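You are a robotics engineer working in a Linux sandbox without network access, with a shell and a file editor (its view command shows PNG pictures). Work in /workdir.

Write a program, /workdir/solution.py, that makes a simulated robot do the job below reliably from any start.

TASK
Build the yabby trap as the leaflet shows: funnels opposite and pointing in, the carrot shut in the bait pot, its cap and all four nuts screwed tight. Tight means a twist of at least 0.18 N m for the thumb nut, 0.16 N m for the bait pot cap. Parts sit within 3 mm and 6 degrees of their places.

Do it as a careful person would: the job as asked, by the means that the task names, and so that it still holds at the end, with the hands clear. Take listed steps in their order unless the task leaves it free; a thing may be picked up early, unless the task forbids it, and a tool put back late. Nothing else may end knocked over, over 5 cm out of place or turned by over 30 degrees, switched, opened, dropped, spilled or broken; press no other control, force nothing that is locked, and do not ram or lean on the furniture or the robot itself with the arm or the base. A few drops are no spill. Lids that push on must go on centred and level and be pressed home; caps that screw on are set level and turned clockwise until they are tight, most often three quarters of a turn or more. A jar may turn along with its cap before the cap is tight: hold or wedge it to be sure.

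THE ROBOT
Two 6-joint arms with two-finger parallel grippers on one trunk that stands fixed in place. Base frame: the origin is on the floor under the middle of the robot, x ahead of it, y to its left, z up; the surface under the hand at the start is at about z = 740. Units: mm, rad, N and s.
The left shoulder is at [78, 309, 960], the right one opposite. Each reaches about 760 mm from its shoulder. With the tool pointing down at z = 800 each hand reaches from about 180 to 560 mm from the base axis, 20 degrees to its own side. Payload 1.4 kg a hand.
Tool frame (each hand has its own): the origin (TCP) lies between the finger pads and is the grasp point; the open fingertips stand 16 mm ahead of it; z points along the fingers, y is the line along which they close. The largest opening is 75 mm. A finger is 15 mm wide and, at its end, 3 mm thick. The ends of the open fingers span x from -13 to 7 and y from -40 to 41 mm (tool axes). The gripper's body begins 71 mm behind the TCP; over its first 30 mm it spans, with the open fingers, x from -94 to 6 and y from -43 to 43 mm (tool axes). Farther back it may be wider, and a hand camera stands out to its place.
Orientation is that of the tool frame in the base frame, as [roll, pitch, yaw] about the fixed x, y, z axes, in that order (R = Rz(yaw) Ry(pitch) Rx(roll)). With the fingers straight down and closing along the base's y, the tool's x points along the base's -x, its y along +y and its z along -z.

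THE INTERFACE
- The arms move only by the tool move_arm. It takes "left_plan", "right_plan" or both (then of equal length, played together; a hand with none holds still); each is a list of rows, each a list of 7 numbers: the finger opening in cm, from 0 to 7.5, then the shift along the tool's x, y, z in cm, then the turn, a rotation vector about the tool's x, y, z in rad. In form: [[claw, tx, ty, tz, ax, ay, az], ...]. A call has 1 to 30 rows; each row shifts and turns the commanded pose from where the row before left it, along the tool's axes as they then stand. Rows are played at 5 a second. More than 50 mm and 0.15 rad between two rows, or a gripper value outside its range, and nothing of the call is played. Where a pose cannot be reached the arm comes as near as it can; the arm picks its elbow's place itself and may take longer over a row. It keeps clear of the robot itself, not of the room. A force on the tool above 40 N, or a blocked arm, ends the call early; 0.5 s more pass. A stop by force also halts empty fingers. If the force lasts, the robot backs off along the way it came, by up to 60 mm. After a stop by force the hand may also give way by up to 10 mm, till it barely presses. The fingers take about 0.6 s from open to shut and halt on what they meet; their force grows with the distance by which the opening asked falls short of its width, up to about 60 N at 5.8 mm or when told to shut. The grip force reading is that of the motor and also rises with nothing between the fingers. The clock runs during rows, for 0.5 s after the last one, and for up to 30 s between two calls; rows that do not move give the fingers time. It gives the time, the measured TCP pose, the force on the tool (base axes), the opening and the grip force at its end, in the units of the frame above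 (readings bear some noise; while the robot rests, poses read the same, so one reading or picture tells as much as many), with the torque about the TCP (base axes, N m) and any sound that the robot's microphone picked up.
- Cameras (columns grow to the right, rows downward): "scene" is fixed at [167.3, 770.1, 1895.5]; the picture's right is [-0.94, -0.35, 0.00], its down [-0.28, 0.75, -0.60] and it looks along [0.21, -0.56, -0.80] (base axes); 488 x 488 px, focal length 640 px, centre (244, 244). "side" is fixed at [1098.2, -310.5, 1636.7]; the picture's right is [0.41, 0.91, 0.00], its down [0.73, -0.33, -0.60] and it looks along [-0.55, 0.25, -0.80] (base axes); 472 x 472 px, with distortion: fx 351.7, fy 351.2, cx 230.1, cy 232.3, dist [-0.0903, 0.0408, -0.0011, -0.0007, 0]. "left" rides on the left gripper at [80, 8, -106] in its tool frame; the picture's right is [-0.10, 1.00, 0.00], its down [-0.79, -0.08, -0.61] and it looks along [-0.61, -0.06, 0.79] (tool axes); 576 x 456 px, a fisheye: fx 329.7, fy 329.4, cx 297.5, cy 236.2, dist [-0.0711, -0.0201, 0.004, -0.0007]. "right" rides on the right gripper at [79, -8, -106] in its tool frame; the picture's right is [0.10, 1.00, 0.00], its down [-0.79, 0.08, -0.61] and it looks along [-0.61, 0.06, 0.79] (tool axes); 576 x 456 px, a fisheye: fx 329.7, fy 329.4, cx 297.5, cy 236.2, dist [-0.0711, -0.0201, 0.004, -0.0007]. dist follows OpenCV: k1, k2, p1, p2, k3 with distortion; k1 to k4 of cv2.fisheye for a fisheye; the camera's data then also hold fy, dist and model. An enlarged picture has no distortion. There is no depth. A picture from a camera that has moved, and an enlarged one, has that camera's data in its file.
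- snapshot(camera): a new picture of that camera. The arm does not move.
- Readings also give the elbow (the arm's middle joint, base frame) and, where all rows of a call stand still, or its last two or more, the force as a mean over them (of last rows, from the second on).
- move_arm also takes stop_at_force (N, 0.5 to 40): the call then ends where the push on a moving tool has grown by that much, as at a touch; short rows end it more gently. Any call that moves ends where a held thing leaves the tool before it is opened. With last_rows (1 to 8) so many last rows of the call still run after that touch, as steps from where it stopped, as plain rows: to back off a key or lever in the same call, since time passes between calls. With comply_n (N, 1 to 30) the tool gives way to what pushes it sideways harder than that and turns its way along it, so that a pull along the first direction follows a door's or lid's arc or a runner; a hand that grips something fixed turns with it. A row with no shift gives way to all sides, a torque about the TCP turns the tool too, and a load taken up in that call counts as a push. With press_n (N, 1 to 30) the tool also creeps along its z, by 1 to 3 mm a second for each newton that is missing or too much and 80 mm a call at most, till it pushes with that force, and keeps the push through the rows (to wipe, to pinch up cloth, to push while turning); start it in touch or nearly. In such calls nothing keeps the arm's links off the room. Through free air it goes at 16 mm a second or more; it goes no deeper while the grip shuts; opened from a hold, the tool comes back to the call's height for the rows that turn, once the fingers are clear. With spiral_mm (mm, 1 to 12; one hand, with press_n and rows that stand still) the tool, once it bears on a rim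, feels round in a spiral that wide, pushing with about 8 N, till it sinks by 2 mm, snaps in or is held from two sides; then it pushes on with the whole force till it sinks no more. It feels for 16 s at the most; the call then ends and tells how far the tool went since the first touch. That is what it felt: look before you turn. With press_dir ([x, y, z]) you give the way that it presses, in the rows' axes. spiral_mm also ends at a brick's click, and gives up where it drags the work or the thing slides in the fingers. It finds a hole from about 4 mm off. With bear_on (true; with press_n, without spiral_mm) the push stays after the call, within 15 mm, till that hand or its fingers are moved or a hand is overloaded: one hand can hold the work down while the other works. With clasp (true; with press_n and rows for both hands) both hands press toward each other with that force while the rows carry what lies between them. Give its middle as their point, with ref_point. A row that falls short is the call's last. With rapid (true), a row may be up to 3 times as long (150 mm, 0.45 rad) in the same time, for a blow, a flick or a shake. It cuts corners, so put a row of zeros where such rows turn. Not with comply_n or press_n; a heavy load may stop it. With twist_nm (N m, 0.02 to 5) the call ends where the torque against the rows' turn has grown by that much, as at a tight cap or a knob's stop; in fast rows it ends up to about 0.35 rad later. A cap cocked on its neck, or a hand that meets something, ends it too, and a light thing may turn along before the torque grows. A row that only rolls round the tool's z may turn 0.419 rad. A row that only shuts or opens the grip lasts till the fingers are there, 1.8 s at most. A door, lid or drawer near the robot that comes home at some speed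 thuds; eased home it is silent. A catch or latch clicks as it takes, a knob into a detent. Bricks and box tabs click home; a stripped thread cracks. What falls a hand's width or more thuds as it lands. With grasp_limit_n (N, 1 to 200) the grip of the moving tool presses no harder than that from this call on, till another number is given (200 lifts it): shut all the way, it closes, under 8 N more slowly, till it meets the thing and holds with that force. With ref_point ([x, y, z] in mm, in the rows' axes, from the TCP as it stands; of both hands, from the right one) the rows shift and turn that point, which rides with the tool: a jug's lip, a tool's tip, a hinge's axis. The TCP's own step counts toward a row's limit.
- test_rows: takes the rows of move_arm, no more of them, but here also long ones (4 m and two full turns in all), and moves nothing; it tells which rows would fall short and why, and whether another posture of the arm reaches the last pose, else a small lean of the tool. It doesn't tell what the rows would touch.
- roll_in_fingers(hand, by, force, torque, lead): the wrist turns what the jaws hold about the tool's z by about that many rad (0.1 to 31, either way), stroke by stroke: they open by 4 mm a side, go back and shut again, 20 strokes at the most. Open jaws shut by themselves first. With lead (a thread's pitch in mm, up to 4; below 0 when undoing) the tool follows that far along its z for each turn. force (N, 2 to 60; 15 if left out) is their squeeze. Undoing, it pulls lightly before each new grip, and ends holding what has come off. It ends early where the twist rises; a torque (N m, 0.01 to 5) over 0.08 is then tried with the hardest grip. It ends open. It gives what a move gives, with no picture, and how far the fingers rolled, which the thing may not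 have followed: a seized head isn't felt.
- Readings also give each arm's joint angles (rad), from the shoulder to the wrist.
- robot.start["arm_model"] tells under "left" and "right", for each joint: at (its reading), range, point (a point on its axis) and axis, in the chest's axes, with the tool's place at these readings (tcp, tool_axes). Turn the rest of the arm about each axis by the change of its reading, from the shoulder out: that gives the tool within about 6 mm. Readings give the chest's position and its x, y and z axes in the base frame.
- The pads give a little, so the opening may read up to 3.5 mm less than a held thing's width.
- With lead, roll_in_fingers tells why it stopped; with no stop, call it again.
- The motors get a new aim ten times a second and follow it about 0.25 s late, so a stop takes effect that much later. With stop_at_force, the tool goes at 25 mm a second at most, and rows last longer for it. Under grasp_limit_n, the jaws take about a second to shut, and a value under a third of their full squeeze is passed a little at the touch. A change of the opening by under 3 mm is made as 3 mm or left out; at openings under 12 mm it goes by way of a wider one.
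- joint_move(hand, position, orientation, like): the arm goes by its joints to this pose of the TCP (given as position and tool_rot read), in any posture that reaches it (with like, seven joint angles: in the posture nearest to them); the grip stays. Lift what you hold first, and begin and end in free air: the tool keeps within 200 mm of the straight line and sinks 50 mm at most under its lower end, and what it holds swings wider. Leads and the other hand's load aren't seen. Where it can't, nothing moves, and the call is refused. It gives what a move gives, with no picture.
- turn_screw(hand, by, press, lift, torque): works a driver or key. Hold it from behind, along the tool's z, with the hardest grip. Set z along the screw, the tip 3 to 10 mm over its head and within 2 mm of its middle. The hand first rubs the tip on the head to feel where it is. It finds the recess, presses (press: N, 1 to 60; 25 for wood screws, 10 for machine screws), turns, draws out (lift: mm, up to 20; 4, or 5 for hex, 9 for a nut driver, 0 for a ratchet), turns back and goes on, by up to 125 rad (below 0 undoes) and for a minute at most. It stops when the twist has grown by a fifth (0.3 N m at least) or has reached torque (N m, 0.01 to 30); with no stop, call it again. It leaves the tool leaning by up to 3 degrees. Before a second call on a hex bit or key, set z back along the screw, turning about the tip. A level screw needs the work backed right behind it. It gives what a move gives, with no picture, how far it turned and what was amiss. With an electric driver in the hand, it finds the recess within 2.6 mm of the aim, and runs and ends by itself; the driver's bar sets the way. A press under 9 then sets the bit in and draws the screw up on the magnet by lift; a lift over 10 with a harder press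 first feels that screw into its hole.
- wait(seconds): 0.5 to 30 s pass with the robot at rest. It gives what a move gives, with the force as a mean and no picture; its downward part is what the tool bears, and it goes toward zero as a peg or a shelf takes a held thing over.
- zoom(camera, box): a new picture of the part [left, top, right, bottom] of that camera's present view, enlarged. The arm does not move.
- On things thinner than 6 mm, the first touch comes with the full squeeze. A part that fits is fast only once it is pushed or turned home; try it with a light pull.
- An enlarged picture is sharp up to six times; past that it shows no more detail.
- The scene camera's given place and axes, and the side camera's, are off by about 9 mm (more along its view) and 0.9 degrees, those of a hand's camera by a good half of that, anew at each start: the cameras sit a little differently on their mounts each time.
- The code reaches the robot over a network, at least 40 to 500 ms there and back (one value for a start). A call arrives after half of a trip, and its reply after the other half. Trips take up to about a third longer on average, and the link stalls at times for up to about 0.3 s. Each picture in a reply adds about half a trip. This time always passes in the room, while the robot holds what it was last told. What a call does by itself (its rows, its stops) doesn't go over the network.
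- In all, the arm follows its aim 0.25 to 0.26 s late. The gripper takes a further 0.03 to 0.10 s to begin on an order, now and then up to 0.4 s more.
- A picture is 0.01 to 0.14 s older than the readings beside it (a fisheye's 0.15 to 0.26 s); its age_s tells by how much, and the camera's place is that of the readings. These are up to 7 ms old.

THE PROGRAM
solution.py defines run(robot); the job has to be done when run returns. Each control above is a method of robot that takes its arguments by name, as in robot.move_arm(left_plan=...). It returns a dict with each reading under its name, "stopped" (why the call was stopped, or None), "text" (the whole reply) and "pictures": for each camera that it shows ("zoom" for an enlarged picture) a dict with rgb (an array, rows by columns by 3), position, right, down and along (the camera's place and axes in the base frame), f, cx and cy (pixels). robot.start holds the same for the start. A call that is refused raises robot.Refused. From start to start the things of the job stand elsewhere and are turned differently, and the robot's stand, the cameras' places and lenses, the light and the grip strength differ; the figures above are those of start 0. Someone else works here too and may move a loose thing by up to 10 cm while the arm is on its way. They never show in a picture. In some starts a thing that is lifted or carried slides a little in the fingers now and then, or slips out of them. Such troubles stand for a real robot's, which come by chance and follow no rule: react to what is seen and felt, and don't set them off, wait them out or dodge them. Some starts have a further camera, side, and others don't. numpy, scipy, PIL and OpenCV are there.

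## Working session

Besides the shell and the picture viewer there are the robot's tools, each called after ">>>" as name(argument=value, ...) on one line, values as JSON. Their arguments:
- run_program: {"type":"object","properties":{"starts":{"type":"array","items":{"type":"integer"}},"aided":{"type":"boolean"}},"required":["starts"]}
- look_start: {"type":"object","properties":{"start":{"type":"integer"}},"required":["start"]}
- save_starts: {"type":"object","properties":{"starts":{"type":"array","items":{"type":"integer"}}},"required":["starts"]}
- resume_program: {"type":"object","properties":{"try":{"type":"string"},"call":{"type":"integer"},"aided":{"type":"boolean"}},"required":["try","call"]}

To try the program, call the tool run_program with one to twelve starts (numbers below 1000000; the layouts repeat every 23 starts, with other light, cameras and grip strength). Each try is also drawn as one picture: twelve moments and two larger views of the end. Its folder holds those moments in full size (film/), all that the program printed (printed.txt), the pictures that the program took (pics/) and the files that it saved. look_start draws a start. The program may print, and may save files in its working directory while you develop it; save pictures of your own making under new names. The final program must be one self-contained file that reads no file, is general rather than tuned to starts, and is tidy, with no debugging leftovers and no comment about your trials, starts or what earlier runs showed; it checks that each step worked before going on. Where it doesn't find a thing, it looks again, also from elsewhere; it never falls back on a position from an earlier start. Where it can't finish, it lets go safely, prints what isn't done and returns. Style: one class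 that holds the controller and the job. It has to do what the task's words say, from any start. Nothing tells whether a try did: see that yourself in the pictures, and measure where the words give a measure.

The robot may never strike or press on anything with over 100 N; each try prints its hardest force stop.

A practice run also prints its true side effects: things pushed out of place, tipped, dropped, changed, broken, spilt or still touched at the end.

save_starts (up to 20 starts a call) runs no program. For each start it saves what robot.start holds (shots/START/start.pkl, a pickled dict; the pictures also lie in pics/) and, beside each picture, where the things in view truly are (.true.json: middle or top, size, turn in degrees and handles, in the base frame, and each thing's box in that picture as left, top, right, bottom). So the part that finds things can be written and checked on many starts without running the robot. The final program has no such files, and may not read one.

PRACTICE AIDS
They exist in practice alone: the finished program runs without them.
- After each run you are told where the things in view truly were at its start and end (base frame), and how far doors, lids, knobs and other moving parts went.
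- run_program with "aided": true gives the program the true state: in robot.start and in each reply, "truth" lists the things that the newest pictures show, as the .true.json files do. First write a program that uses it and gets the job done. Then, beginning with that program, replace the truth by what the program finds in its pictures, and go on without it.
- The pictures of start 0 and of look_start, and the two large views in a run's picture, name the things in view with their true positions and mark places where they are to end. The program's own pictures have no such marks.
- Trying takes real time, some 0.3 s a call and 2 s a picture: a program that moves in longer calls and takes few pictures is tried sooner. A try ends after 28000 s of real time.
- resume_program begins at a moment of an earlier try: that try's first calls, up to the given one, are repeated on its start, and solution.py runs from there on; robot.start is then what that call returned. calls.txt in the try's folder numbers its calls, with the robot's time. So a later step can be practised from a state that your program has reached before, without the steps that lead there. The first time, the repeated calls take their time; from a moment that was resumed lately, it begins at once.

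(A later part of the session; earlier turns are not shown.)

```bash
cd /workdir; cat src/c_core.py
```

```text
# ------------------------------------------------------------------ the controller

class Setback(Exception):
    """A step did not work."""


class Body:
    """A part, a camera or a piece of the robot: its pose from its parent and its states in the filter."""

    def __init__(self, kind, parent, local, index):
        self.kind, self.parent, self.local, self.index = kind, parent, local, index
        self.shape = SHAPES.get(kind)
        self.known = self.done = self.strayed = False
        self.seat = None


class TrapBuilder:
    """The controller of the two arms, what it believes about the room, and the job."""

    def __init__(self, robot):
        self.robot = robot
        self.reply = robot.start
        self.random = np.random.default_rng(1)
        self.covariance = np.zeros((0, 0))
        self.bodies, self.arms, self.cameras = [], {}, {}
        self.lenses = pictures = robot.start["pictures"]
        trunk = self.add("frame", None, shift(60, 0, 960), [0.02, 0.025, 1e-4, 2, 2, 2])
        for hand, side in SIDE.items():
            joints = self.read_joints(hand)
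            arm = SimpleNamespace(joints=joints, aim=joints.copy(), drift=np.inf, claw=75.0, gap=75.0, load=None,
                                  hold=None, way=np.zeros(6), sag=np.zeros(6), errors=JOINT_ERRORS.copy(),
                                  index=self.extend(JOINT_SPREADS.ravel()),
                                  mount=inverse(links(hand, joints)[6]) @ camera_pose(pictures[hand]))
            arm.root = self.add("frame", trunk, shift(0, 300 * side), [0.006, 0.006, 1e-4, 2.5, 2.5, 2])
            arm.tool = self.add("fingers", hand, np.eye(4), [0.002] * 3 + [1.0, 1.0, 1.5])
            self.arms[hand] = arm
            self.cameras[hand] = self.add("camera", arm.tool, arm.mount, [0.007] * 3 + [3.2, 3.2, 5.6])
        for name in set(pictures) - set(SIDE):
            self.cameras[name] = self.add("camera", None, camera_pose(pictures[name]), [0.012] * 3 + [7, 7, 14])
        self.parts = [self.add(kind, None, np.eye(4), np.ones(6)) for kind, count in KIT.items() for _ in range(count)]
        self.base, self.rack, self.leaflet = self.parts[:3]
        self.views, self.table_depth = [], None

    # -------------------------------------------------------------- what is believed

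    def extend(self, sigmas):
        """Adds states to the filter and gives their indices."""
        size = len(self.covariance)
        self.covariance = np.pad(self.covariance, (0, len(sigmas)))
        self.covariance[size:, size:] = np.diag(np.square(sigmas))
        return slice(size, size + len(sigmas))

    def add(self, kind, parent, local, sigmas):
        """A new body; its parent is another body, a hand's name or, for the room, None."""
        self.bodies.append(Body(kind, parent, local, self.extend(sigmas)))
        return self.bodies[-1]

    def rebase(self, body, parent, local, sigmas, about=np.eye(4)):
        """Believes a body anew; the sigmas hold in the axes given as a pose in the body."""
        body.parent, body.local = parent, local
        self.covariance[body.index, :] = self.covariance[:, body.index] = 0
        self.loosen(body, sigmas, about)

    def loosen(self, body, sigmas, about=np.eye(4)):
        root = adjoint(about) * sigmas
        self.covariance[body.index, body.index] += root @ root.T

    def error_terms(self, hand, joints, way):
        """What each row of JOINT_ERRORS is multiplied by (last two axes)."""
        torque = own_weight(hand, links(hand, joints))
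        return np.stack(np.broadcast_arrays(1.0, 1.0, torque, way, np.tanh(torque / 0.05)), -2)

    def joint_errors(self, hand, joints, way):
        """True minus read joint angles."""
        return (self.error_terms(hand, joints, way) * self.arms[hand].errors).sum(-2)

    def true_joints(self, hand):
        arm = self.arms[hand]
        return arm.joints + self.joint_errors(hand, arm.joints, arm.way)

    def stand(self, hand):
        """Takes poses from an arm's own reckoning into the room."""
        return self.pose(self.arms[hand].root) @ shift(-60, -300 * SIDE[hand], -960)

    def pose(self, body):
        if body is None:
            return np.eye(4)
        if isinstance(body, str):
            return self.stand(body) @ links(body, self.true_joints(body))[6]
        return self.pose(body.parent) @ body.local

    def tool(self, hand):
        return self.pose(self.arms[hand].tool)

    def rates(self, body):
        """The twist of a body (room's axes) for a change of each state."""
        if body is None:
            return np.zeros((6, len(self.covariance)))
        if isinstance(body, str):
            arm = self.arms[body]
            rates = self.rates(arm.root)
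            twists = adjoint(self.stand(body)) @ joint_twists(body, links(body, self.true_joints(body)))
            rates[:, arm.index] = np.hstack([twists * term for term in self.error_terms(body, arm.joints, arm.way)])
            return rates
        rates = self.rates(body.parent)
        rates[:, body.index] += adjoint(self.pose(body))
        return rates

    def relation(self, observer, body):
        """A body's pose from an observer, and its twist (own axes) for a change of each state."""
        pose = self.pose(body)
        return inverse(self.pose(observer)) @ pose, adjoint(inverse(pose)) @ (self.rates(body) - self.rates(observer))

    def correct(self, change):
        for arm in self.arms.values():
            arm.errors = arm.errors + change[arm.index].reshape(-1, 6)
        for body in self.bodies:
            body.local = body.local @ motion(change[body.index])

    def learn(self, observer, body, seen, information):
        """An iterated Kalman update by a measured pose of a body from an observer."""
        floor = np.diag([0.0015 ** 2] * 3 + [0.12 ** 2] * 3)
        information = np.linalg.solve(np.eye(6) + information @ floor, information)
        total = np.zeros(len(self.covariance))
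        for _ in range(3):
            pose, rates = self.relation(observer, body)
            shared = self.covariance @ rates.T
            gain = shared @ np.linalg.solve(np.eye(6) + information @ rates @ shared, information)
            change = gain @ (twist(inverse(pose) @ seen) + rates @ total) - total
            self.correct(change)
            total += change
        self.covariance -= gain @ shared.T
        self.covariance = (self.covariance + self.covariance.T) / 2

    def solids(self, leave_out=()):
        """The solids of the robot's trunk and of all parts whose places are known; those done belong to the base."""
        solids = list(TRUNK)
        for part in self.parts:
            if part.known and not part.done and part not in leave_out:
                pose = self.pose(part)
                solids += [(pose @ solid, half) for solid, half in part.shape.solids]
        return solids

    def balls(self, hand, joints, tool_balls):
        return carry_balls(self.stand(hand), arm_balls(hand, joints, tool_balls))

    # -------------------------------------------------------------- seeing

    def picture(self, camera, box=None):
        if box is None:
            picture = self.robot.snapshot(camera=camera)["pictures"][camera]
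        else:
            picture = self.robot.zoom(camera=camera, box=[float(edge) for edge in box])["pictures"]["zoom"]
        if camera in SIDE:
            self.note_joints(camera, solve(camera, camera_pose(picture) @ inverse(self.arms[camera].mount))[0])
        return dict(picture, camera=camera)

    def close_up(self, camera, points, border=10.0):
        """A picture that is enlarged to points in the room, with a border in mm."""
        lens = self.lenses[camera]
        points = carry(inverse(self.pose(self.cameras[camera])), points)
        size = np.array(lens["rgb"].shape[1::-1])
        pixels = project(lens, points).clip(0, size)
        scale = lens["f"] / length(points).min()
        side = max(np.ptp(pixels, axis=0).max() + 2 * border * scale, size[0] * scale / 5, size[0] / 6)
        if side > 0.8 * size.min():
            return self.picture(camera)
        corner = ((pixels.min(0) + pixels.max(0) - side) / 2).clip(0, size - side)
        return self.picture(camera, np.r_[corner, corner + side])

    def scenery(self, camera, body, eye):
        """What may hide a body from a camera at a pose, in that camera's axes."""
        to_camera = inverse(eye)
        if body.kind == "fingers":
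            return OPEN_VIEW
        balls = []
        for hand, arm in self.arms.items():
            in_tool = hand_balls(hand, arm.gap)
            if hand == camera:
                balls.append(carry_balls(inverse(self.cameras[hand].local), in_tool[:-len(CAMERA)]) + [0, 0, 0, 0.5])
            else:
                in_room = self.balls(hand, self.true_joints(hand), carry_balls(arm.tool.local, in_tool))
                balls.append(carry_balls(to_camera, in_room) + [0, 0, 0, 2])
        return SimpleNamespace(solids=[(to_camera @ pose, half) for pose, half in self.solids([body])],
                               balls=np.vstack(balls))

    def insight(self, hand, tool, body):
        """How much a picture that a hand takes at a pose would tell about a body."""
        eye = tool @ self.cameras[hand].local
        pose = inverse(eye) @ self.pose(body)
        edges = edge_points(self.lenses[hand], body.shape, pose, self.scenery(hand, body, eye), 12.0)
        _, normals, rates, _ = edge_pixels(self.lenses[hand], pose, edges)
        across = np.einsum("ni,nij->nj", normals, rates) * [0.01, 0.01, 0.01, 1, 1, 1]
        return np.linalg.slogdet(np.eye(6) + across.T @ across)[1]

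    def match(self, picture, body):
        """Fits a body to a picture, near where it is believed to be."""
        camera = self.cameras[picture["camera"]]
        expected, rates = self.relation(camera, body)
        spread = rates @ self.covariance @ rates.T + np.diag([1e-4 ** 2] * 3 + [0.02 ** 2] * 3)
        scenery = self.scenery(picture["camera"], body, self.pose(camera))
        return fit_edges(picture, body.shape, expected, spread, scenery)

    def measure(self, picture, body, least=0.45):
        """Fits a body to a picture and, where it matches, learns from that."""
        fit = self.match(picture, body)
        if fit is None or fit.match < least or fit.surprise > 6:
            return False
        self.learn(self.cameras[picture["camera"]], body, fit.seen, fit.information)
        return True

    def track(self, picture, body, sigmas, about=np.eye(4)):
        """Measures a body that may have shifted by some sigmas or, if that fits clearly better, by much more."""
        before, best = self.covariance, (0.45, None, self.covariance)
        for factor, handicap in ((1, 0.0), (4, 1.0), (12, 1.6)):
            self.covariance = before.copy()
            self.loosen(body, np.multiply(sigmas, factor), about)
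            fit = self.match(picture, body)
            if fit is not None and fit.surprise < 6 and fit.match - handicap / fit.points ** 0.5 > best[0]:
                best = fit.match - handicap / fit.points ** 0.5, fit, self.covariance
            if best[0] > 0.72:
                break
        _, fit, self.covariance = best
        if fit is not None:
            self.learn(self.cameras[picture["camera"]], body, fit.seen, fit.information)
        return fit is not None

    def see_load(self, picture, part):
        """Measures a held part, which may have crept down in the fingers and swung about them."""
        tool = self.pose(part.parent)
        pads = inverse(self.pose(part)) @ shift(*carry(tool, PAD)[0]) @ spin(2, heading(tool))
        return self.track(picture, part, np.multiply(SLIDE, SQUAT if part.kind in ROUND else 1), pads)

    def outline(self, body):
        return carry(self.pose(body), body.shape.edges[:, :2].reshape(-1, 3))

    # -------------------------------------------------------------- moving

    def read_joints(self, hand):
        roll, pitch, yaw = self.reply[hand + "_tool_rot"]
        read = shift(*self.reply[hand + "_position"]) @ spin(2, yaw) @ spin(1, pitch) @ spin(0, roll)
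        return solve(hand, read)[0]

    def note_joints(self, hand, joints):
        """Takes a new reading; the farther the joints have turned, the less is known of their play."""
        arm = self.arms[hand]
        travel = np.maximum(np.abs(joints - arm.joints) - 0.001, 0)
        arm.way = np.clip(arm.way + np.sign(joints - arm.joints) * travel / 0.002, -1, 1)
        kept = np.exp(-travel.sum() / 2 - np.minimum(travel, 0.01) * 20)
        play = np.arange(arm.index.start + 6, arm.index.start + 12)
        arm.errors[1] *= kept
        self.covariance[play, :] *= kept[:, None]
        self.covariance[:, play] *= kept
        self.covariance[play, play] += (1 - kept ** 2) * PLAY ** 2
        arm.joints = joints

    def call(self, control, **arguments):
        self.reply = getattr(self.robot, control)(**arguments)
        for hand, arm in self.arms.items():
            self.note_joints(hand, self.read_joints(hand))
            arm.gap = self.reply[hand + "_finger_gap"]
        return self.reply["stopped"]

    def check_load(self, hand, stopped):
        arm = self.arms[hand]
        if arm.load is not None and (arm.gap < 0.4 * arm.hold.width or "left the tool" in (stopped or "")):
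            part, arm.load = arm.load, None
            if self.over_seat(part, 15):
                self.put_in_seat(part)
            raise self.lose(part, "slipped out of the fingers")

    def lose(self, part, how):
        """Doubts where a part is or, for a loose one, keeps it only as a hint; gives the setback to raise."""
        if part.parent in (self.rack, self.base) or self.holder(part):
            self.loosen(part, RACKED)
        else:
            self.rebase(part, None, on_table(*self.pose(part)[:2, 3], heading(self.pose(part))), np.ones(6))
            part.known, part.strayed, part.seat = False, True, None
        return Setback(f"the {part.kind} {how}")

    def play(self, hand, aims, **options):
        """Commands a series of joint angles, one a row; gives the reason if it was stopped."""
        arm = self.arms[hand]
        aims = np.clip(aims, LOWEST - [0, 0, 0.1, 0, 0, 0], HIGHEST)
        fine = [arm.aim]
        for aim in aims:
            step = twist(inverse(links(hand, fine[-1])[6]) @ links(hand, aim)[6])
            count = int(max(length(step[:3]) / 0.13, length(step[3:]) / 44) / (3 if options.get("rapid") else 1)) + 1
            fine += list(np.linspace(fine[-1], aim, count + 1)[1:])
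        poses = links(hand, fine)[6]
        steps = [twist(step) for step in inverse(poses[:-1]) @ poses[1:]]
        rows = [[float(value) for value in (arm.claw / 10, *step[3:] / 10, *step[:3])] for step in steps]
        for first in range(0, len(rows), 30):
            stopped = self.call("move_arm", **{hand + "_plan": rows[first:first + 30]}, **options)
            arm.aim, arm.drift = fine[min(first + 30, len(rows))], arm.drift + min(len(rows) - first, 30)
            short = re.search(r"row (\d+): ([^;]*); short by ([\d.]+) mm and ([\d.]+) rad", self.reply["text"])
            if stopped:
                arm.aim, arm.drift = arm.joints.copy(), np.inf
            elif short:
                row, stopped = first + int(short[1]), short[2]
                turn, way = length(steps[row - 1].reshape(2, 3))
                part = min((float(short[3]) + 100 * float(short[4])) / (way + 100 * turn + 0.1), 1)
                arm.aim, arm.drift = fine[row] + part * (fine[row - 1] - fine[row]), np.inf
            self.check_load(hand, stopped)
            if stopped:
                return stopped
        return None

    def get_in_step(self, hand):
        """After a stop or many rows, gives the arm its aim as a whole pose, so that both sides agree on it again."""
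        arm = self.arms[hand]
        if arm.drift > 500:
            aim = links(hand, arm.aim)[6]
            angles = [math.atan2(aim[2, 1], aim[2, 2]), -math.asin(aim[2, 0]), heading(aim)]
            with contextlib.suppress(self.robot.Refused):
                if not self.call("joint_move", hand=hand, position=aim[:3, 3].tolist(), orientation=angles,
                                 like=self.reply[hand + "_joint angles"]):
                    arm.drift = 0

    def giving(self, hand, joints, force, point):
        """How far the joints give way when a point of the tool presses with a force."""
        frames = links(hand, joints)
        rates = point_rates(joint_twists(hand, frames), carry(frames[6], [point])[..., 0, :])
        return (np.asarray(force, float)[..., None] * rates).sum(-2) / STIFFNESS

    def holding(self, hand, joints):
        """How far the aim has to lie ahead of joints that stand still with their load."""
        arm = self.arms[hand]
        if arm.load is None:
            return arm.sag
        centre = carry(arm.load.local, [arm.load.shape.balls[:, :3].mean(0)])[0]
        return arm.sag + self.giving(hand, joints, (0, 0, arm.load.shape.weight), centre)

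    def follow(self, hand, path, rest=1, free=True, push=0.0, **options):
        """Follows true joint angles, commanding ahead by the joints' friction, the load and a push."""
        arm, path = self.arms[hand], np.array(path)
        ways, way, turned = [], np.zeros(6), self.true_joints(hand)
        for joints in path:
            moving = np.abs(joints - turned) > 0.002
            way, turned = np.where(moving, np.sign(joints - turned), way), np.where(moving, joints, turned)
            ways.append(way)
        ways = np.array(ways)
        path = path - self.joint_errors(hand, path, np.where(ways == 0, arm.way, ways))
        aims = path + ways * FRICTION_LAG + self.holding(hand, path) + push
        last_turn = np.array([np.r_[0, np.flatnonzero(column != column[-1])][-1] for column in ways.T])
        far = np.abs(path[-1] - np.vstack([arm.joints, path[1:]])[last_turn, range(6)]) > 0.02
        stopped = self.play(hand, np.vstack([aims] + [aims[-1]] * rest), **options)
        if not stopped:
            arm.way = np.where(far, way, arm.way)
            if free:
                arm.sag = np.clip(arm.sag + 0.3 * far * np.clip(path[-1] - arm.joints, -0.03, 0.03), -0.013, 0.013)
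        return stopped

    def reach(self, hand, tool):
        """True joint angles for tool pose(s), and their distance from the limits."""
        return solve(hand, inverse(self.stand(hand)) @ tool @ inverse(self.arms[hand].tool.local))

    def slide(self, hand, goal, step=12.0, **options):
        """Moves the tool on a straight line, and slowly at its end."""
        start = self.tool(hand)
        way = twist(inverse(start) @ goal)
        steps = int(1.5 * max(length(way[3:]), length(way[:3]) * 200) / step) + 1
        return self.follow(hand, self.reach(hand, between(start, goal, steps, 1.7))[0], **options)

    def grip(self, hand, claw, rows=2, **options):
        self.arms[hand].claw = claw
        return self.play(hand, [self.arms[hand].aim] * rows, **options)

    def room_check(self, hand, leave_out=(), gap=None, grasping=False):
        """A function that gives the room round the arm and its load for joint angles.

        For grasping, only the arm counts; the other will be out of the way, and the table may come near.
        The robot itself keeps the hand, as it reckons its place and as if it were wide open, off the trunk.
        """
        arm, other = self.arms[hand], OTHER[hand]
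        gap = arm.gap if gap is None else gap
        load = np.zeros((0, 4))
        if arm.load is not None and not grasping:
            load = carry_balls(arm.load.local, arm.load.shape.balls)
        fine = carry_balls(arm.tool.local, np.vstack([hand_balls(hand, gap), load]))
        rough = np.vstack([rough_hand_balls(hand, gap), load[::4]])
        solids = self.solids([*leave_out, arm.load]) + [LAYER] * bool(self.missing())
        neighbour = self.balls(other, self.true_joints(other), rough_hand_balls(other, self.arms[other].gap))

        def room(joints):
            own = self.balls(hand, joints, fine)
            height = (own[..., 2] - own[..., 3]).min(-1) - TABLE
            if grasping:
                reckoned = links(hand, joints - self.joint_errors(hand, joints, 0.0))[6]
                off_trunk = room_between(TRUNK, carry_balls(reckoned, hand_balls(hand, 75)), 50.0) - 5
                return np.min([room_between(solids, own), 8 * (height - 1.5), off_trunk], 0)
            off_neighbour = room_to_balls(neighbour, self.balls(hand, joints, rough))
            return np.min([room_between(solids, own), height, off_neighbour], 0)
        return room

    def route(self, hand, goal):
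        """Corners of a free way in joint space (a lazily checked road map), or None."""
        room, ends = self.room_check(hand), np.array([self.true_joints(hand), goal])
        at_ends = room(ends)
        if at_ends[1] < -8:
            return None

        def free(start, end, wanted):
            points = np.linspace(start, end, int(length((end - start) * LEVERS) / 16) + 3)
            needed = (at_ends - 1 + wanted ** 2 / 6000 * length((points[:, None] - ends) * LEVERS)).min(1)
            return (room(points) >= np.minimum(needed, wanted)).all()

        def tighten(corners):
            for part, k in itertools.product((0.5, 0.5, 0.3), range(1, len(corners) - 1)):
                nearer = corners[k] + part * ((corners[k - 1] + corners[k + 1]) / 2 - corners[k])
                if free(corners[k - 1], nearer, 28) and free(nearer, corners[k + 1], 28):
                    corners[k] = nearer
            return corners

        for wanted in (28, 20, 12, 7):
            if free(*ends, wanted):
                return ends
            nodes = ends[0] + (ends[1] - ends[0]) * self.random.uniform(-0.2, 1.2, (90, 1)).clip(0, 1)
            lifted = shift(z=self.random.uniform(30, 190, 60)) @ links(hand, nodes[:60])[6]
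            nodes[:60] = solve(hand, lifted)[0]
            scatter = self.random.normal([0, -0.2, 0, 0, 0, 0], [0.2, 0.25, 0.3, 0.35, 0.25, 0.3], (90, 6))
            nodes = (nodes + scatter * np.linspace(0, 1.1, 90)[:, None] ** 2).clip(LOWEST + 0.1, HIGHEST - 0.05)
            over_ends, margin = solve(hand, shift(z=[[60], [100]]) @ links(hand, ends)[6])
            nodes = np.vstack([nodes, over_ends[margin > 0.05]])
            nodes = np.vstack([ends, nodes[room(nodes) > wanted]])
            cost, checked = length((nodes[:, None] - nodes) * LEVERS) ** 1.2 + 100, set()
            for _ in range(200):
                before, way = dijkstra(cost, indices=1, return_predecessors=True)[1], [0]
                while way[-1] > 1 or len(way) == 1:
                    way.append(before[way[-1]])
                if way[-1] < 0:
                    break
                for edge in set(zip(way, way[1:])) - checked:
                    if not free(*nodes[list(edge)], wanted):
                        cost[edge] = cost[edge[::-1]] = 0
                        break
                    checked.add(edge)
                else:
                    return tighten(nodes[way])
        return None

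    def travel(self, hand, goal):
        """Moves the tool to a pose by a free way; tells whether there is one."""
        self.get_in_step(hand)
        joints, margin = self.reach(hand, goal)
        corners = self.route(hand, joints) if margin > 0 else None
        if corners is None:
            return False
        path = []
        for start, end in zip(corners, corners[1:]):
            tools = links(hand, np.linspace(start, end, 8))[6]
            way = np.sum([length(twist(step).reshape(2, 3)) for step in inverse(tools[:-1]) @ tools[1:]], 0)
            parts = np.linspace(0, 1, int(max(way[0] / 0.1, way[1] / 30)) + 4)[1:]
            path += list(start + (end - start) * (parts - 0.11 * np.sin(2 * PI * parts))[:, None])
        if self.follow(hand, path) or length((self.tool(hand) - goal)[:3, 3]) > 35:
            self.arms[hand].aim, self.arms[hand].drift = self.arms[hand].joints.copy(), np.inf
            raise Setback(f"the {hand} arm was stopped on its way")
        return True

    def viewpoints(self, hand, target, distances):
        """Free tool poses, drawn at random, from which a hand's camera has a point in the clear part of its picture."""
        lows, highs = np.transpose([distances, (0.1, 1.35), (-2.6, 2.6), (-0.7, 0.7), (-0.4, 0.4), (0.15, 0.5)])
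        distance, slope, bearing, roll, aside, ahead = self.random.uniform(lows, highs, (12000, 6)).T
        eyes = shift(*target) @ spin(2, bearing) @ spin(1, slope) @ shift(-distance) @ spin(0, roll) @ spin(2, aside)
        tools = eyes @ spin(1, ahead - PI / 2) @ DOWN @ shift(*-self.arms[hand].mount[:3, 3])
        joints, margin = self.reach(hand, tools)
        easy = (margin > 0.1) & (np.abs(joints[:, 4] - PI / 2) < 0.8) & (out_from(hand, tools) < 480)
        good = np.flatnonzero(easy)[:400]
        good = good[self.room_check(hand, gap=75)(joints[good]) > 20]
        return tools[good], joints[good]
```

```bash
cd /workdir; sed -n '1835,2110p' runs/054_start380/log.txt | grep -v " fit " | cut -c1-190 | head -150
```

```text
 859 1734    > view left [nut@443,-103 base@325,5] [ 440.8 -103.6  882. ] [200 450] [P(441 -103 901 y-148 t10) P(441 -103 895 y-148 t10)]
 861 1740    < view True 
 861 1740    > aim_at right P(441 -104 894 y32 t0) [left]
 864 1743    > aim_at right P(441 -103 882 y32 t0) [left right]
 868 1743    > tap_in right P(441 -102 882 y32 t0)
 869 1748     TEXT right hand out of reach, approached as far as the arm can: row 6 (row 6: the arm would meet the other arm; short by 4.0 mm and 0.0 rad)
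 869 1748     pushed miss [0.9 0.5 2.5] r tcp [ 442.1 -102.   901.7] lag [ 5  1 16 -3 -4  5] F [0.2, -1.4, 0.7] T [-0.02, -0.02, 0.03] gap 24.6 56.4
 869 1748     > wiggle right P(441 -102 882 y32 t0) 0
 870 1749      TEXT right hand out of reach, approached as far as the arm can: row 1 (row 1: the arm would meet the other arm; short by 12.0 mm and 0.035 rad)
 870 1749      pushed miss [0.8 0.5 0.5] r tcp [ 442.1 -101.9  901.7] lag [ 5  0 16 -3 -4  5] F [0.5, -1.2, 0.7] T [-0.02, 0.0, 0.03] gap 24.6 57.2
 870 1749     < wiggle [0.9 0.6 0.5] 
 870 1749     > wiggle right P(442 -102 882 y32 t0) 2
 871 1750      TEXT right hand out of reach, approached as far as the arm can: row 1 (row 1: the arm would meet the other arm; short by 10.0 mm and 0.035 rad)
 871 1750      pushed miss [-0.2 -0.1  0.5] r tcp [ 442.  -101.9  901.7] lag [ 5  1 15 -3 -4  5] F [0.3, -0.7, 0.7] T [-0.05, -0.04, 0.02] gap 24.6 57.6
 871 1750     < wiggle [-0.1 -0.   0.5] 
 871 1750     > is_caught right
 872 1751      pushed miss [-0.1 -0.9  1.7] r tcp [439.3 -98.6 903.4] lag [  7  -8  23 -11   1   6] F [0.0, -0.9, 0.3] T [0.0, -0.01, 0.08] gap 24.6 56.9
 873 1753      pushed miss [ 1.  -2.1  1.3] r tcp [ 445.7 -108.3  903.1] lag [ 0 -3 13 -4 -6 -3] F [-1.1, 0.6, -0.5] T [-0.01, 0.01, -0.04] gap 24.6 56.8
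 873 1753     < is_caught False 
 874 1755     pushed miss [2.  1.  1.2] r tcp [ 442.3 -102.2  901.2] lag [ 5  0 25 -6  2  1] F [5.7, 3.7, 1.7] T [-0.05, 0.0, 0.03] gap 24.6 57.4
 874 1755     > wiggle right P(440 -103 882 y32 t0) 0
 875 1756      pushed miss [ 2.2  0.5 -0. ] r tcp [ 442.6 -102.8  901.2] lag [ 2 -7 31  2  2 -3] F [2.3, 1.2, 0.6] T [-0.05, 0.05, -0.05] gap 24.6 57.2
 875 1756     < wiggle [2.3 0.5 0. ] 
 876 1758     pushed miss [1.  0.6 1.2] r tcp [ 440.  -102.8  901.4] lag [  5  -3  30 -15   2   3] F [2.8, 1.7, 3.1] T [-0.08, 0.01, 0.05] gap 24.6 57.1
 876 1758     > wiggle right P(439 -103 882 y32 t0) 0
 877 1760      pushed miss [1.  0.3 0.1] r tcp [ 439.9 -103.1  901.3] lag [ 3 -2 27 -4  3 -1] F [4.6, 2.9, 3.3] T [-0.07, 0.09, -0.02] gap 24.6 57.0
 877 1760     < wiggle [1.  0.3 0.2] 
 878 1762     pushed miss [2.6 1.1 5.6] r tcp [ 441.6 -100.2  905.9] lag [  6   7  33 -14   2   2] F [0.3, -0.2, 1.4] T [0.0, -0.03, 0.06] gap 24.6 57.3
 878 1762     > wiggle right P(439 -101 882 y32 t0) 0
 879 1763      TEXT right hand out of reach, approached as far as the arm can: row 1 (row 1: the arm would meet the other arm; short by 6.0 mm and 0.017 rad)
 879 1763      pushed miss [2.5 1.1 4.6] r tcp [ 441.5 -100.2  905.8] lag [  6   7  32 -13   2   1] F [0.4, -0.3, 1.0] T [0.0, 0.04, 0.04] gap 24.6 57.1
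 879 1763     < wiggle [2.5 1.2 4.6] 
 880 1765     pushed miss [ 3.5 -1.7  3.7] r tcp [ 442.9 -107.   904.1] lag [  2   5  28 -10   3   4] F [-2.0, -1.3, -0.4] T [-0.03, -0.06, -0.04] gap 24.6 56.9
 880 1765     > wiggle right P(439 -105 882 y32 t0) 0
 881 1766      pushed miss [ 1.6 -1.   0.3] r tcp [ 441.  -106.2  901.5] lag [  8   3  34 -11  -1   5] F [2.6, 1.3, 2.8] T [0.03, 0.07, 0.05] gap 24.6 56.8
 881 1766     < wiggle [ 1.6 -1.   0.3] 
 882 1768     pushed miss [2.  0.7 5.5] r tcp [ 440.  -100.6  905.9] lag [  4 -17  35 -19   3   4] F [6.5, 4.3, 0.6] T [-0.04, 0.02, 0.03] gap 24.6 55.9
 882 1768     > wiggle right P(438 -101 882 y32 t0) 0
 883 1769      pushed miss [-0.4 -0.3  0.4] r tcp [ 437.7 -101.6  901.5] lag [  2   4  32 -16  -6  -1] F [-7.0, -4.3, -1.8] T [0.08, -0.08, -0.02] gap 24.6 56.8
 883 1769     < wiggle [-0.5 -0.4  0.3] 
 884 1771     pushed miss [ 3.4 -1.8  6.8] r tcp [ 444.  -105.5  907.3] lag [  2   5  39 -23  -5  -1] F [-0.5, 0.4, 0.4] T [-0.04, 0.01, 0.01] gap 24.6 56.9
 884 1771     > wiggle right P(440 -104 882 y32 t0) 0
 885 1773      pushed miss [ 1.3 -0.3  2.2] r tcp [ 442.  -104.   903.4] lag [  6   9  33 -12  -4   0] F [2.2, 0.3, 1.0] T [0.0, 0.01, 0.0] gap 24.6 57.1
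 885 1773     < wiggle [ 1.3 -0.4  2.3] 
 886 1775     pushed miss [3.  1.4 7.2] r tcp [442.2 -99.8 907.7] lag [  6   6  40 -19  -4   1] F [2.6, -0.9, 0.9] T [-0.03, 0.04, 0.03] gap 24.6 57.0
 886 1775     > wiggle right P(439 -101 882 y32 t0) 0
 887 1776      pushed miss [ 0.6 -0.9  1. ] r tcp [ 439.9 -102.1  902.1] lag [ 3 10 27 -9  1  1] F [-0.6, -0.4, 0.0] T [0.03, 0.0, 0.0] gap 24.6 57.1
 887 1776     < wiggle [ 0.6 -0.9  1. ] 
 888 1778     pushed miss [2.4 1.  5.2] r tcp [441.4 -98.8 905.7] lag [ 5 10 27 -8  0  3] F [1.7, 1.5, 1.3] T [0.01, -0.01, 0.04] gap 24.6 57.1
 888 1778     > wiggle right P(439 -100 882 y32 t0) 0
 889 1779      TEXT right hand out of reach, approached as far as the arm can: row 1 (row 1: the arm would meet the other arm; short by 7.0 mm and 0.017 rad)
 889 1779      pushed miss [1.6 0.1 3.4] r tcp [440.6 -99.8 904.6] lag [ 5 14 25 -9  0  0] F [0.1, -0.1, 1.2] T [0.01, 0.03, -0.01] gap 24.6 57.3
 889 1779     < wiggle [1.7 0.1 3.5] 
 890 1781     pushed miss [ 2.7 -1.3  3.7] r tcp [ 441.2 -105.5  904.3] lag [ -1   6  27 -11  -6   0] F [0.9, 0.5, -0.5] T [0.01, 0.02, 0.01] gap 24.6 56.9
 890 1781     > wiggle right P(438 -104 882 y32 t0) 0
 891 1782      pushed miss [ 1.2 -1.6  0.1] r tcp [ 439.7 -105.8  901.3] lag [ 9 10 24 -4  0  6] F [3.1, 0.1, 0.8] T [0.03, 0.05, -0.01] gap 24.6 57.3
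 891 1782     < wiggle [ 1.2 -1.6  0.1] 
 892 1784     pushed miss [ 2.8  1.2 10.2] r tcp [445.3 -98.9 910.7] lag [  6  15  36 -18  -5   1] F [-0.3, -0.5, 2.0] T [-0.01, 0.02, 0.03] gap 24.6 56.8
 892 1784     > wiggle right P(442 -100 882 y32 t0) 0
 893 1786      TEXT right hand out of reach, approached as far as the arm can: row 1 (row 1: the arm would meet the other arm; short by 11.0 mm and 0.017 rad)
 893 1786      pushed miss [2.7 1.2 9.4] r tcp [445.2 -98.9 910.6] lag [  6  15  35 -17  -5   1] F [0.0, -0.4, 0.8] T [-0.02, 0.01, 0.0] gap 24.6 57.0
 893 1786     < wiggle [2.9 1.3 9.5] 
 894 1788     pushed miss [1.8 0.9 5.6] r tcp [ 443.5 -100.3  906.3] lag [  2   9  28 -12   2  -3] F [3.3, 1.7, -0.3] T [-0.01, 0.01, -0.02] gap 24.6 56.5
 894 1788     > wiggle right P(442 -101 882 y32 t0) 0
 895 1789      TEXT right hand out of reach, approached as far as the arm can: row 1 (row 1: the arm would meet the other arm; short by 6.0 mm and 0.017 rad)
 895 1789      pushed miss [1.1 0.3 4. ] r tcp [ 442.8 -100.9  905.2] lag [  1  11  33 -17   1   1] F [-0.7, -0.2, 0.0] T [0.03, 0.02, 0.01] gap 24.6 56.9
 895 1789     < wiggle [1.1 0.3 4. ] 
 895 1789    < tap_in False 
 896 1790    grip 0 r tcp [ 442.7 -100.9  905.1] lag [  1  11  32 -17   1   1] F [-0.6, -1.3, -0.2] T [0.05, -0.02, 0.03] gap 24.6 57.0
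 897 1791    pushed miss [0.6 0.6 8.4] r tcp [ 443.2 -100.4  921.6] lag [ -2 -13  30 -19   0  -3] F [7.9, 3.9, -0.8] T [0.01, 0.07, 0.03] gap 24.6 56.5
 899 1794    > aim_at right P(441 -102 882 y32 t0) [left right]
 903 1794    > tap_in right P(441 -102 882 y32 t0)
 904 1799     pushed miss [3.1 1.2 4.5] r tcp [ 443.9 -101.5  904.5] lag [  0   9  30 -13   0   0] F [-3.0, -0.9, 0.8] T [-0.04, 0.11, -0.02] gap 24.6 57.2
 904 1799     > wiggle right P(441 -102 882 y32 t0) 0
 905 1800      pushed miss [ 0.1 -0.1  2.2] r tcp [ 441.  -102.7  904.2] lag [ 0 13 30 -7  0 -1] F [0.1, 0.9, 1.7] T [0.08, 0.01, 0.02] gap 24.6 56.8
 905 1800     < wiggle [ 0.1 -0.1  2.2] 
 905 1800     > wiggle right P(441 -102 882 y32 t0) 2
 906 1803      TEXT right hand out of reach, approached as far as the arm can: row 10 (row 10: the arm would meet the other arm; short by 8.0 mm and 0.017 rad)
 906 1803      pushed miss [1.3 1.4 1.1] r tcp [ 442.3 -101.4  903.1] lag [  2  23  15 -13  -3   2] F [-6.0, -2.8, -1.2] T [-0.03, -0.09, 0.0] gap 24.6 57.0
 906 1803     < wiggle [1.2 1.6 1.1] 
 906 1803     > is_caught right
 907 1805      pushed miss [-1.5  1.   2.1] r tcp [438.1 -96.1 905.2] lag [  1  -1  20 -13  -2  -2] F [5.7, 2.3, 0.5] T [0.04, 0.03, 0.02] gap 24.6 57.2
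 908 1806      pushed miss [2.1 0.6 6.3] r tcp [ 447.  -105.1  909.4] lag [ -5  12  22 -20 -10  -8] F [-3.2, -0.7, -1.9] T [0.03, -0.03, -0.07] gap 24.6 57.4
 908 1806     < is_caught False 
 909 1808     pushed miss [0.7 0.1 7.2] r tcp [ 439.9 -102.   908.3] lag [  3  22  19 -14  -1   1] F [-7.9, -3.9, -1.7] T [0.06, -0.05, 0.05] gap 24.6 57.0
 909 1808     > wiggle right P(440 -102 882 y32 t0) 0
 910 1810      pushed miss [ 0.3 -2.1  1. ] r tcp [ 439.6 -104.2  903. ] lag [ -1  23  22 -11  -6  -7] F [-5.6, -1.6, -1.0] T [-0.06, -0.09, -0.08] gap 24.6 57.6
 910 1810     < wiggle [ 0.2 -2.1  1. ] 
 911 1812     pushed miss [0.1 1.7 7.8] r tcp [440.2 -98.4 909.9] lag [  1  17  29 -22  -7   1] F [1.8, 0.6, 1.2] T [-0.05, 0.05, 0.04] gap 24.6 56.9
 911 1812     > wiggle right P(441 -100 882 y32 t0) 0
 912 1813      pushed miss [-1.3 -0.7  2. ] r tcp [ 438.9 -100.8  904. ] lag [ -5  27  25 -18  -4  -6] F [-0.2, 0.2, 1.7] T [-0.01, 0.0, -0.02] gap 24.6 57.7
 912 1813     < wiggle [-1.4 -0.8  2. ] 
 913 1815     pushed miss [ 2.  -0.9  9.8] r tcp [ 443.8 -101.1  911.9] lag [ -2  21  31 -24  -2  -3] F [-0.9, 0.2, -0.5] T [0.0, 0.03, -0.03] gap 24.6 57.0
 913 1815     > wiggle right P(442 -100 882 y32 t0) 0
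 914 1816      TEXT right hand out of reach, approached as far as the arm can: row 1 (row 1: the arm would meet the other arm; short by 5.0 mm and 0.017 rad)
 914 1816      pushed miss [-0.4 -1.7  3.4] r tcp [ 441.6 -101.9  905.4] lag [  1  24  18 -14  -4  -3] F [-1.1, -0.6, 0.1] T [-0.04, 0.04, 0.03] gap 24.6 56.9
 914 1816     < wiggle [-0.4 -1.7  3.4] 
 915 1818     pushed miss [1.2 0.6 9.1] r tcp [ 444.  -102.2  911.2] lag [ -6  14  39 -31  -6  -5] F [-0.7, -0.4, 1.7] T [-0.02, 0.08, -0.01] gap 24.6 57.5
 915 1818     > wiggle right P(443 -102 882 y32 t0) 0
 916 1819      pushed miss [-0.3  0.5  1.7] r tcp [ 442.5 -102.3  903.7] lag [ -2  21  34 -20   0   2] F [0.2, 0.7, 0.9] T [0.02, 0.03, 0.03] gap 24.6 57.1
 916 1819     < wiggle [-0.4  0.5  1.7] 
 917 1821     pushed miss [ 0.6 -0.6  5.3] r tcp [ 442.8 -104.9  907.8] lag [ -5  15  24 -19  -3  -6] F [3.4, 2.4, 1.1] T [-0.01, 0.05, -0.03] gap 24.6 56.9
 917 1821     > wiggle right P(443 -104 882 y32 t0) 0
 918 1823      pushed miss [-1.4 -0.6  2.6] r tcp [ 440.9 -104.8  904.5] lag [ -1  30  25 -18  -5   0] F [1.0, 0.8, 1.9] T [-0.04, 0.02, -0.02] gap 24.6 56.9
 918 1823     < wiggle [-1.5 -0.6  2.5] 
 919 1825     pushed miss [1.1 1.1 7. ] r tcp [ 440.9 -101.1  909.8] lag [  4  -1  37 -27   0   1] F [5.0, 2.6, 1.6] T [-0.04, 0.07, 0.03] gap 24.6 56.7
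 919 1825     > wiggle right P(440 -102 882 y32 t0) 0
 920 1826      pushed miss [-0.1 -0.3  3.8] r tcp [ 439.7 -102.4  905.8] lag [  0  29  31 -20   0  -3] F [2.7, 1.0, 0.8] T [0.01, 0.05, -0.01] gap 24.6 56.7
 920 1826     < wiggle [-0.  -0.3  3.8] 
 921 1828     pushed miss [ 1.3  1.4 11.1] r tcp [442.5 -98.4 914. ] lag [  3  22  35 -26  -1   2] F [1.0, 0.4, 1.4] T [-0.02, 0.04, 0.0] gap 24.6 56.7
 921 1828     > wiggle right P(442 -99 882 y32 t0) 0
 922 1829      pushed miss [0.7 0.7 7.8] r tcp [441.9 -99.1 909.8] lag [  2  32  39 -25   1  -3] F [-0.3, -0.9, 0.1] T [0.0, -0.02, -0.02] gap 24.6 57.2
 922 1829     < wiggle [0.7 0.8 7.8] 
 923 1831     pushed miss [ 2.7 -0.   8.5] r tcp [ 445.3 -104.4  911.6] lag [ -3  21  26 -14   0  -6] F [-1.1, 0.0, -0.1] T [0.0, -0.02, -0.02] gap 24.6 57.1
 923 1831     > wiggle right P(443 -104 882 y32 t0) 0
 924 1832      pushed miss [0.9 0.5 6.2] r tcp [ 443.5 -103.9  908.2] lag [  4  35  29 -14   0  -1] F [0.2, -0.7, 0.4] T [0.04, 0.01, 0.01] gap 24.6 56.7
 924 1832     < wiggle [1.  0.6 6.2] 
 925 1834     pushed miss [ 1.5  1.4 11.9] r tcp [441.6 -99.2 915.1] lag [  3  24  35 -26  -1   3] F [-0.1, 0.2, -0.2] T [-0.01, 0.02, 0.02] gap 24.6 56.9
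 925 1834     > wiggle right P(441 -100 882 y32 t0) 0
 926 1836      pushed miss [-0.4 -0.1  5.1] r tcp [ 439.8 -100.7  907.1] lag [  0  33  26 -16  -1  -1] F [-2.6, -2.1, -1.0] T [0.02, -0.02, 0.02] gap 24.6 56.9
 926 1836     < wiggle [-0.3 -0.1  5.1] 
 927 1838     pushed miss [ 2.1 -0.1  9.4] r tcp [ 439.7 -103.4  913. ] lag [ -2  23  27 -18  -4  -4] F [5.8, 4.4, 1.2] T [0.0, 0.04, -0.01] gap 24.6 57.0
 927 1838     > wiggle right P(438 -103 882 y32 t0) 0
 928 1839      pushed miss [-1.   1.   6.1] r tcp [ 436.6 -102.4  908.1] lag [  2  34  29 -20   1  -3] F [1.3, 0.0, 1.7] T [0.01, 0.0, 0.05] gap 24.6 57.3
 928 1839     < wiggle [-1.   1.   6.1] 
 929 1841     pushed miss [ 2.1  0.1 15.4] r tcp [ 444.6 -105.2  919.4] lag [ -2  28  40 -33  -2  -2] F [2.2, 1.5, 3.0] T [-0.04, 0.06, -0.06] gap 24.6 57.0
 929 1841     > wiggle right P(443 -105 882 y32 t0) 0
 930 1842      pushed miss [-0.6 -0.9  7.7] r tcp [ 442.1 -106.1  909.7] lag [  5  37  31 -24   4   4] F [-0.5, -1.5, 1.8] T [-0.01, 0.04, 0.0] gap 24.6 57.2
 930 1842     < wiggle [-0.5 -0.9  7.7] 
 930 1842    < tap_in False 
 931 1844    grip 0 r tcp [ 442.1 -106.   909.2] lag [  5  37  29 -23   4   4] F [-1.1, -1.1, 1.4] T [0.04, 0.03, 0.02] gap 24.6 57.0
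 932 1845    pushed miss [ 0.4 -0.2  7.4] r tcp [ 442.4 -106.3  921.4] lag [  1  -5  36 -30   2   0] F [-4.4, -2.1, -3.5] T [0.04, -0.07, 0.0] gap 24.6 56.9
 934 1848    > aim_at right P(441 -102 882 y32 t0) [left right]
 938 1848    > tap_in right P(442 -102 882 y32 t0)
 939 1852     pushed miss [ 0.6  1.2 13.3] r tcp [ 441.6 -101.6  913.3] lag [  0  34  24 -21  -2  -2] F [-0.8, -0.2, 1.0] T [0.01, 0.0, 0.0] gap 24.6 56.8
 939 1852     > wiggle right P(442 -102 882 y32 t0) 0
 940 1854      pushed miss [-0.3  0.   5.5] r tcp [ 440.8 -102.7  907.5] lag [  0  34  22 -17   9  -2] F [-2.0, -1.0, -0.6] T [0.04, 0.01, -0.01] gap 24.6 57.7
 940 1854     < wiggle [-0.3  0.1  5.5] 
 940 1854     > wiggle right P(441 -102 882 y32 t0) 2
 941 1857      TEXT right hand out of reach, approached as far as the arm can: row 11 (row 11: the arm would meet the other arm; short by 8.0 mm and 0.035 rad)
 941 1857      pushed miss [-0.3  4.7  7.2] r tcp [440.5 -98.  909.2] lag [ 2 38 18 -9 -8  2] F [-2.1, -1.9, -0.4] T [-0.06, -0.06, 0.01] gap 24.6 56.5
 941 1857     < wiggle [-0.3  4.9  7.2] 
 941 1857     > is_caught right
 942 1858      pushed miss [-0.9  1.4  6.5] r tcp [436.9 -92.4 915.7] lag [  1   2  31 -23   0   2] F [3.4, -0.4, -0.4] T [0.06, -0.02, 0.09] gap 24.6 56.5
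 943 1860      pushed miss [-0.6 -0.6  6.7] r tcp [ 442.5 -102.8  915.9] lag [ -6  18  23 -23  -7  -6] F [-3.3, -0.3, -2.1] T [-0.03, -0.03, -0.03] gap 24.6 56.6
 943 1860     < is_caught False 
 944 1862     pushed miss [ 2.3  0.5 14.3] r tcp [ 444.9 -102.8  918.5] lag [ -3  29  35 -25   2   0] F [3.3, 1.7, 1.4] T [-0.02, 0.06, 0.02] gap 24.6 57.2
 944 1862     > wiggle right P(443 -103 882 y32 t0) 0
 945 1863      pushed miss [-1.3 -0.4  7.6] r tcp [ 441.5 -103.7  909.6] lag [ -1  38  29 -24  -5  -8] F [0.3, -0.3, 0.9] T [-0.02, 0.02, -0.01] gap 24.6 57.1
 945 1863     < wiggle [-1.3 -0.4  7.6] 
```

```bash
cd /workdir; grep -n "" runs/054_start378/log.txt | awk '$2>=700 && $2<=750' | grep -v " fit " | cut -c1-200 | head -70
```

```text
1531: 700 1384     pushed miss [ 0.5  0.8 -0.3] l tcp [217.5 111.1 888.6] lag [ -1  15 -12   2   1 -26] F [-4.2, 0.8, 0.9] T [0.16, -0.02, 0.2] gap 22.9 54.8
1532: 701 1385     pushed miss [-0.1 -0.1 -0. ] l tcp [217.4 111.  888.6] lag [  0  16 -11   4   1 -21] F [-3.1, 0.9, -0.8] T [0.26, 0.12, 0.18] gap 22.9 54.6
1533: 702 1386     pushed miss [ 0.  -0.  -0.1] l tcp [217.5 111.  888.5] lag [ -1  18 -13   4  -1 -30] F [-2.5, 0.4, 0.1] T [0.3, 0.13, 0.15] gap 22.9 55.5
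1534: 703 1388     pushed miss [-0.1 -0.1  0. ] l tcp [217.4 110.9 888.6] lag [ -1  17 -12   3  -1 -30] F [-2.9, 0.5, 0.2] T [0.3, 0.17, 0.16] gap 22.9 55.0
1535: 704 1389     pushed miss [ 0.1 -0.  -0. ] l tcp [217.6 110.9 888.5] lag [  0  15 -10   2   0 -26] F [-2.9, 0.0, 0.5] T [0.27, 0.18, 0.18] gap 22.9 54.9
1536: 705 1390     pushed miss [ 0.  -0.1  0. ] l tcp [217.6 110.8 888.6] lag [ -3  17 -12   3  -2 -30] F [-2.5, 1.4, 0.9] T [0.17, 0.15, 0.18] gap 22.9 54.6
1537: 706 1391     pushed miss [ 0.1  0.  -0.1] l tcp [217.6 110.8 888.5] lag [  1  16 -12   3   0 -29] F [-3.7, 0.2, 0.4] T [0.32, 0.13, 0.18] gap 22.9 54.5
1538: 706 1391    < stands_twist False 
1539: 707 1393    grip 48 l tcp [212.7 115.  888.9] lag [  0  18 -12 -21  -1  -6] F [-3.6, 1.7, 2.0] T [0.09, 0.03, 0.07] gap 47.7 0.1
1540: 708 1394    pushed miss [-1.  -0.4 -0.6] l tcp [215.2 108.6 892.8] lag [ 0 -2 -6 14  5 -3] F [2.7, -2.2, 0.6] T [-0.03, 0.03, -0.02] gap 47.7 0.1
1545: 712 1400    grip 0 l tcp [217.2 110.6 888.9] lag [ 0  4 -1 -3  0 -4] F [-2.9, 0.1, 0.1] T [-0.05, -0.18, -0.01] gap 25.2 21.3
1546: 713 1403    STOPPED move_arm stopped in row 5 (left hand): the torque grew by the amount asked; the commanded pose is now the measured one
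1547: 713 1403    pushed miss [5.5 3.4 1.5] l tcp [218.7 111.1 888.4] lag [0 0 0 0 0 0] F [0.9, -0.2, -0.8] T [-0.07, -0.04, -0.1] gap 23.3 22.3
1548: 713 1403    > stands_twist left 360.00
1549: 714 1404     grip 0 l tcp [218.8 111.2 888.4] lag [1 0 0 0 0 1] F [0.2, 0.5, 1.1] T [-0.05, -0.08, -0.03] gap 22.9 55.2
1550: 715 1405     pushed miss [ 0.1  0.2 -0.2] l tcp [219.  111.4 888.3] lag [  2  17 -12   3   0 -29] F [-3.5, 0.7, -0.7] T [0.32, 0.02, 0.17] gap 22.9 55.3
1551: 716 1407     pushed miss [0.2 0.1 0. ] l tcp [219.1 111.5 888.3] lag [  3  17 -12   2   2 -33] F [-2.3, 0.5, 0.2] T [0.3, -0.01, 0.2] gap 22.9 55.5
1552: 717 1408     pushed miss [-0.  -0.   0.1] l tcp [219.1 111.5 888.3] lag [  1  15 -10  -1  -1 -35] F [-2.3, 0.4, 0.1] T [0.29, -0.06, 0.21] gap 22.9 55.1
1553: 718 1409     pushed miss [ 0.1 -0.   0. ] l tcp [219.2 111.5 888.4] lag [  7  18 -13   2   0 -36] F [-2.2, 0.7, -1.3] T [0.31, 0.06, 0.23] gap 22.9 55.2
1554: 719 1410     pushed miss [ 0.2  0.  -0.1] l tcp [219.4 111.5 888.3] lag [  8  15 -11   2   1 -33] F [-3.3, 1.5, 0.4] T [0.29, -0.08, 0.18] gap 22.9 55.5
1555: 720 1412     pushed miss [ 0.3 -0.1 -0. ] l tcp [219.7 111.4 888.3] lag [  6  12  -8   0  -1 -27] F [-4.6, 2.2, 0.0] T [0.04, -0.27, 0.22] gap 22.9 55.1
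1556: 721 1413     pushed miss [ 0.1 -0.3  0.1] l tcp [219.8 111.1 888.4] lag [  5  12  -7  -2  -1 -31] F [-1.2, 0.3, 1.1] T [-0.03, -0.18, 0.16] gap 22.9 55.1
1557: 721 1413    < stands_twist False 
1558: 722 1414    grip 48 l tcp [219.2 112.2 888.9] lag [  2  13  -5  -7  -8 -14] F [-1.2, 1.4, 1.6] T [0.07, 0.02, 0.04] gap 47.7 0.1
1559: 723 1416    pushed miss [0.6 1.4 0.5] l tcp [217.1 111.1 893.9] lag [ 7 -3  0  5  1  0] F [3.4, -1.9, 0.5] T [-0.05, 0.0, -0.02] gap 47.7 0.1
1564: 727 1422    grip 0 l tcp [216.9 109.4 889.1] lag [ 1  8  1  1 -3 -3] F [-0.3, -0.2, 1.3] T [0.06, -0.08, 0.01] gap 24.4 22.3
1565: 728 1427    STOPPED move_arm stopped in row 12 (left hand): the held thing left the tool; the commanded pose is now the measured one
1566: 728 1427    pushed miss [20.1  0.6  2. ] l tcp [234.7 108.9 889.2] lag [0 0 0 0 0 0] F [2.7, -2.3, 1.1] T [0.0, -0.08, -0.05] gap 0.0 43.6
1567: 729 1429    grip 48 l tcp [232.8 110.2 889.4] lag [ 0  0 -1 -8  3  0] F [-0.5, 0.4, 0.7] T [0.04, 0.0, 0.0] gap 47.7 0.0
1568: 730 1431    pushed miss [-4.4 -1.8  1.1] l tcp [212.5 107.8 894.1] lag [  1 -12   7  -6   8   5] F [5.8, -2.1, 1.0] T [-0.01, 0.02, -0.07] gap 47.7 0.0
1573: 734 1437    grip 0 l tcp [216.3 109.9 888.6] lag [ 0  2  6 -8  4  2] F [0.2, -2.0, 2.7] T [0.07, -0.1, 0.09] gap 24.4 21.8
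1574: 735 1442    STOPPED move_arm stopped in row 12 (left hand): the held thing left the tool; the commanded pose is now the measured one
1575: 735 1442    pushed miss [20.6  0.1  2.1] l tcp [233.8 108.1 888.8] lag [0 0 0 0 0 0] F [0.6, 0.4, -0.3] T [0.01, -0.02, -0.04] gap 0.0 27.5
1576: 736 1443    grip 48 l tcp [233.1 107.7 888.9] lag [ 0  2 -2  1  6  0] F [0.8, -1.2, 0.3] T [0.02, -0.05, 0.03] gap 48.5 0.1
1577: 737 1445    pushed miss [-5.8 -1.9  1.9] l tcp [210.5 107.5 894.6] lag [ 0 -3  2 -7 12  1] F [3.2, -3.1, -0.4] T [-0.06, 0.0, -0.04] gap 48.5 0.0
1582: 741 1451    grip 0 l tcp [215.2 109.2 888.2] lag [-2  2  6 -7  5  1] F [-1.6, 1.5, 2.0] T [-0.04, -0.06, 0.01] gap 24.1 22.0
1583: 742 1452    STOPPED move_arm stopped in row 2 (left hand): the torque grew by the amount asked; the commanded pose is now the measured one
1584: 742 1452    pushed miss [1.9 1.7 2.2] l tcp [215.6 109.3 888.3] lag [0 0 0 0 0 0] F [0.4, -1.9, -0.7] T [0.02, -0.09, 0.03] gap 23.7 18.9
1585: 742 1452    > stands_twist left 360.00
1586: 743 1454     grip 0 l tcp [215.4 109.1 888.3] lag [-2  0  0  0  0 -2] F [1.4, -1.8, -0.4] T [-0.13, -0.12, 0.04] gap 23.3 55.6
1587: 744 1455     pushed miss [0.2 0.5 0. ] l tcp [215.6 109.6 888.3] lag [ -1  11  -7  -2   3 -15] F [-4.9, 1.3, -1.3] T [-0.21, -0.18, 0.24] gap 23.3 54.8
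1588: 745 1456     pushed miss [0.  0.1 0. ] l tcp [215.7 109.7 888.4] lag [ -6  18 -13   5  -1 -23] F [-3.6, 1.4, 0.0] T [-0.18, 0.02, 0.21] gap 23.3 55.2
1589: 746 1458     pushed miss [ 0.1 -0.1 -0. ] l tcp [215.8 109.5 888.4] lag [  0  14  -9   2   0 -19] F [-2.8, 0.4, -0.3] T [0.29, 0.11, 0.2] gap 23.3 54.6
1590: 747 1459     pushed miss [-0.1  0.1  0.1] l tcp [215.7 109.6 888.4] lag [  0  17 -11   3   0 -23] F [-3.3, -0.2, -0.2] T [0.27, 0.14, 0.22] gap 23.3 55.2
1591: 748 1460     pushed miss [-0.1 -0.1 -0.1] l tcp [215.7 109.5 888.4] lag [ -2  17 -12   3  -2 -30] F [-2.2, 0.0, -0.4] T [0.3, 0.11, 0.21] gap 23.3 54.9
1592: 749 1461     pushed miss [ 0.1  0.1 -0. ] l tcp [215.8 109.5 888.4] lag [  1  15 -11   2   0 -24] F [-2.7, -0.1, -0.2] T [0.34, 0.1, 0.22] gap 23.3 54.9
1593: 750 1463     pushed miss [-0.1 -0.1 -0.1] l tcp [215.7 109.5 888.3] lag [ -2  17 -12   3  -2 -30] F [-3.0, 0.9, -0.1] T [0.39, 0.09, 0.17] gap 23.3 54.7
1594: 750 1463    < stands_twist False 
```

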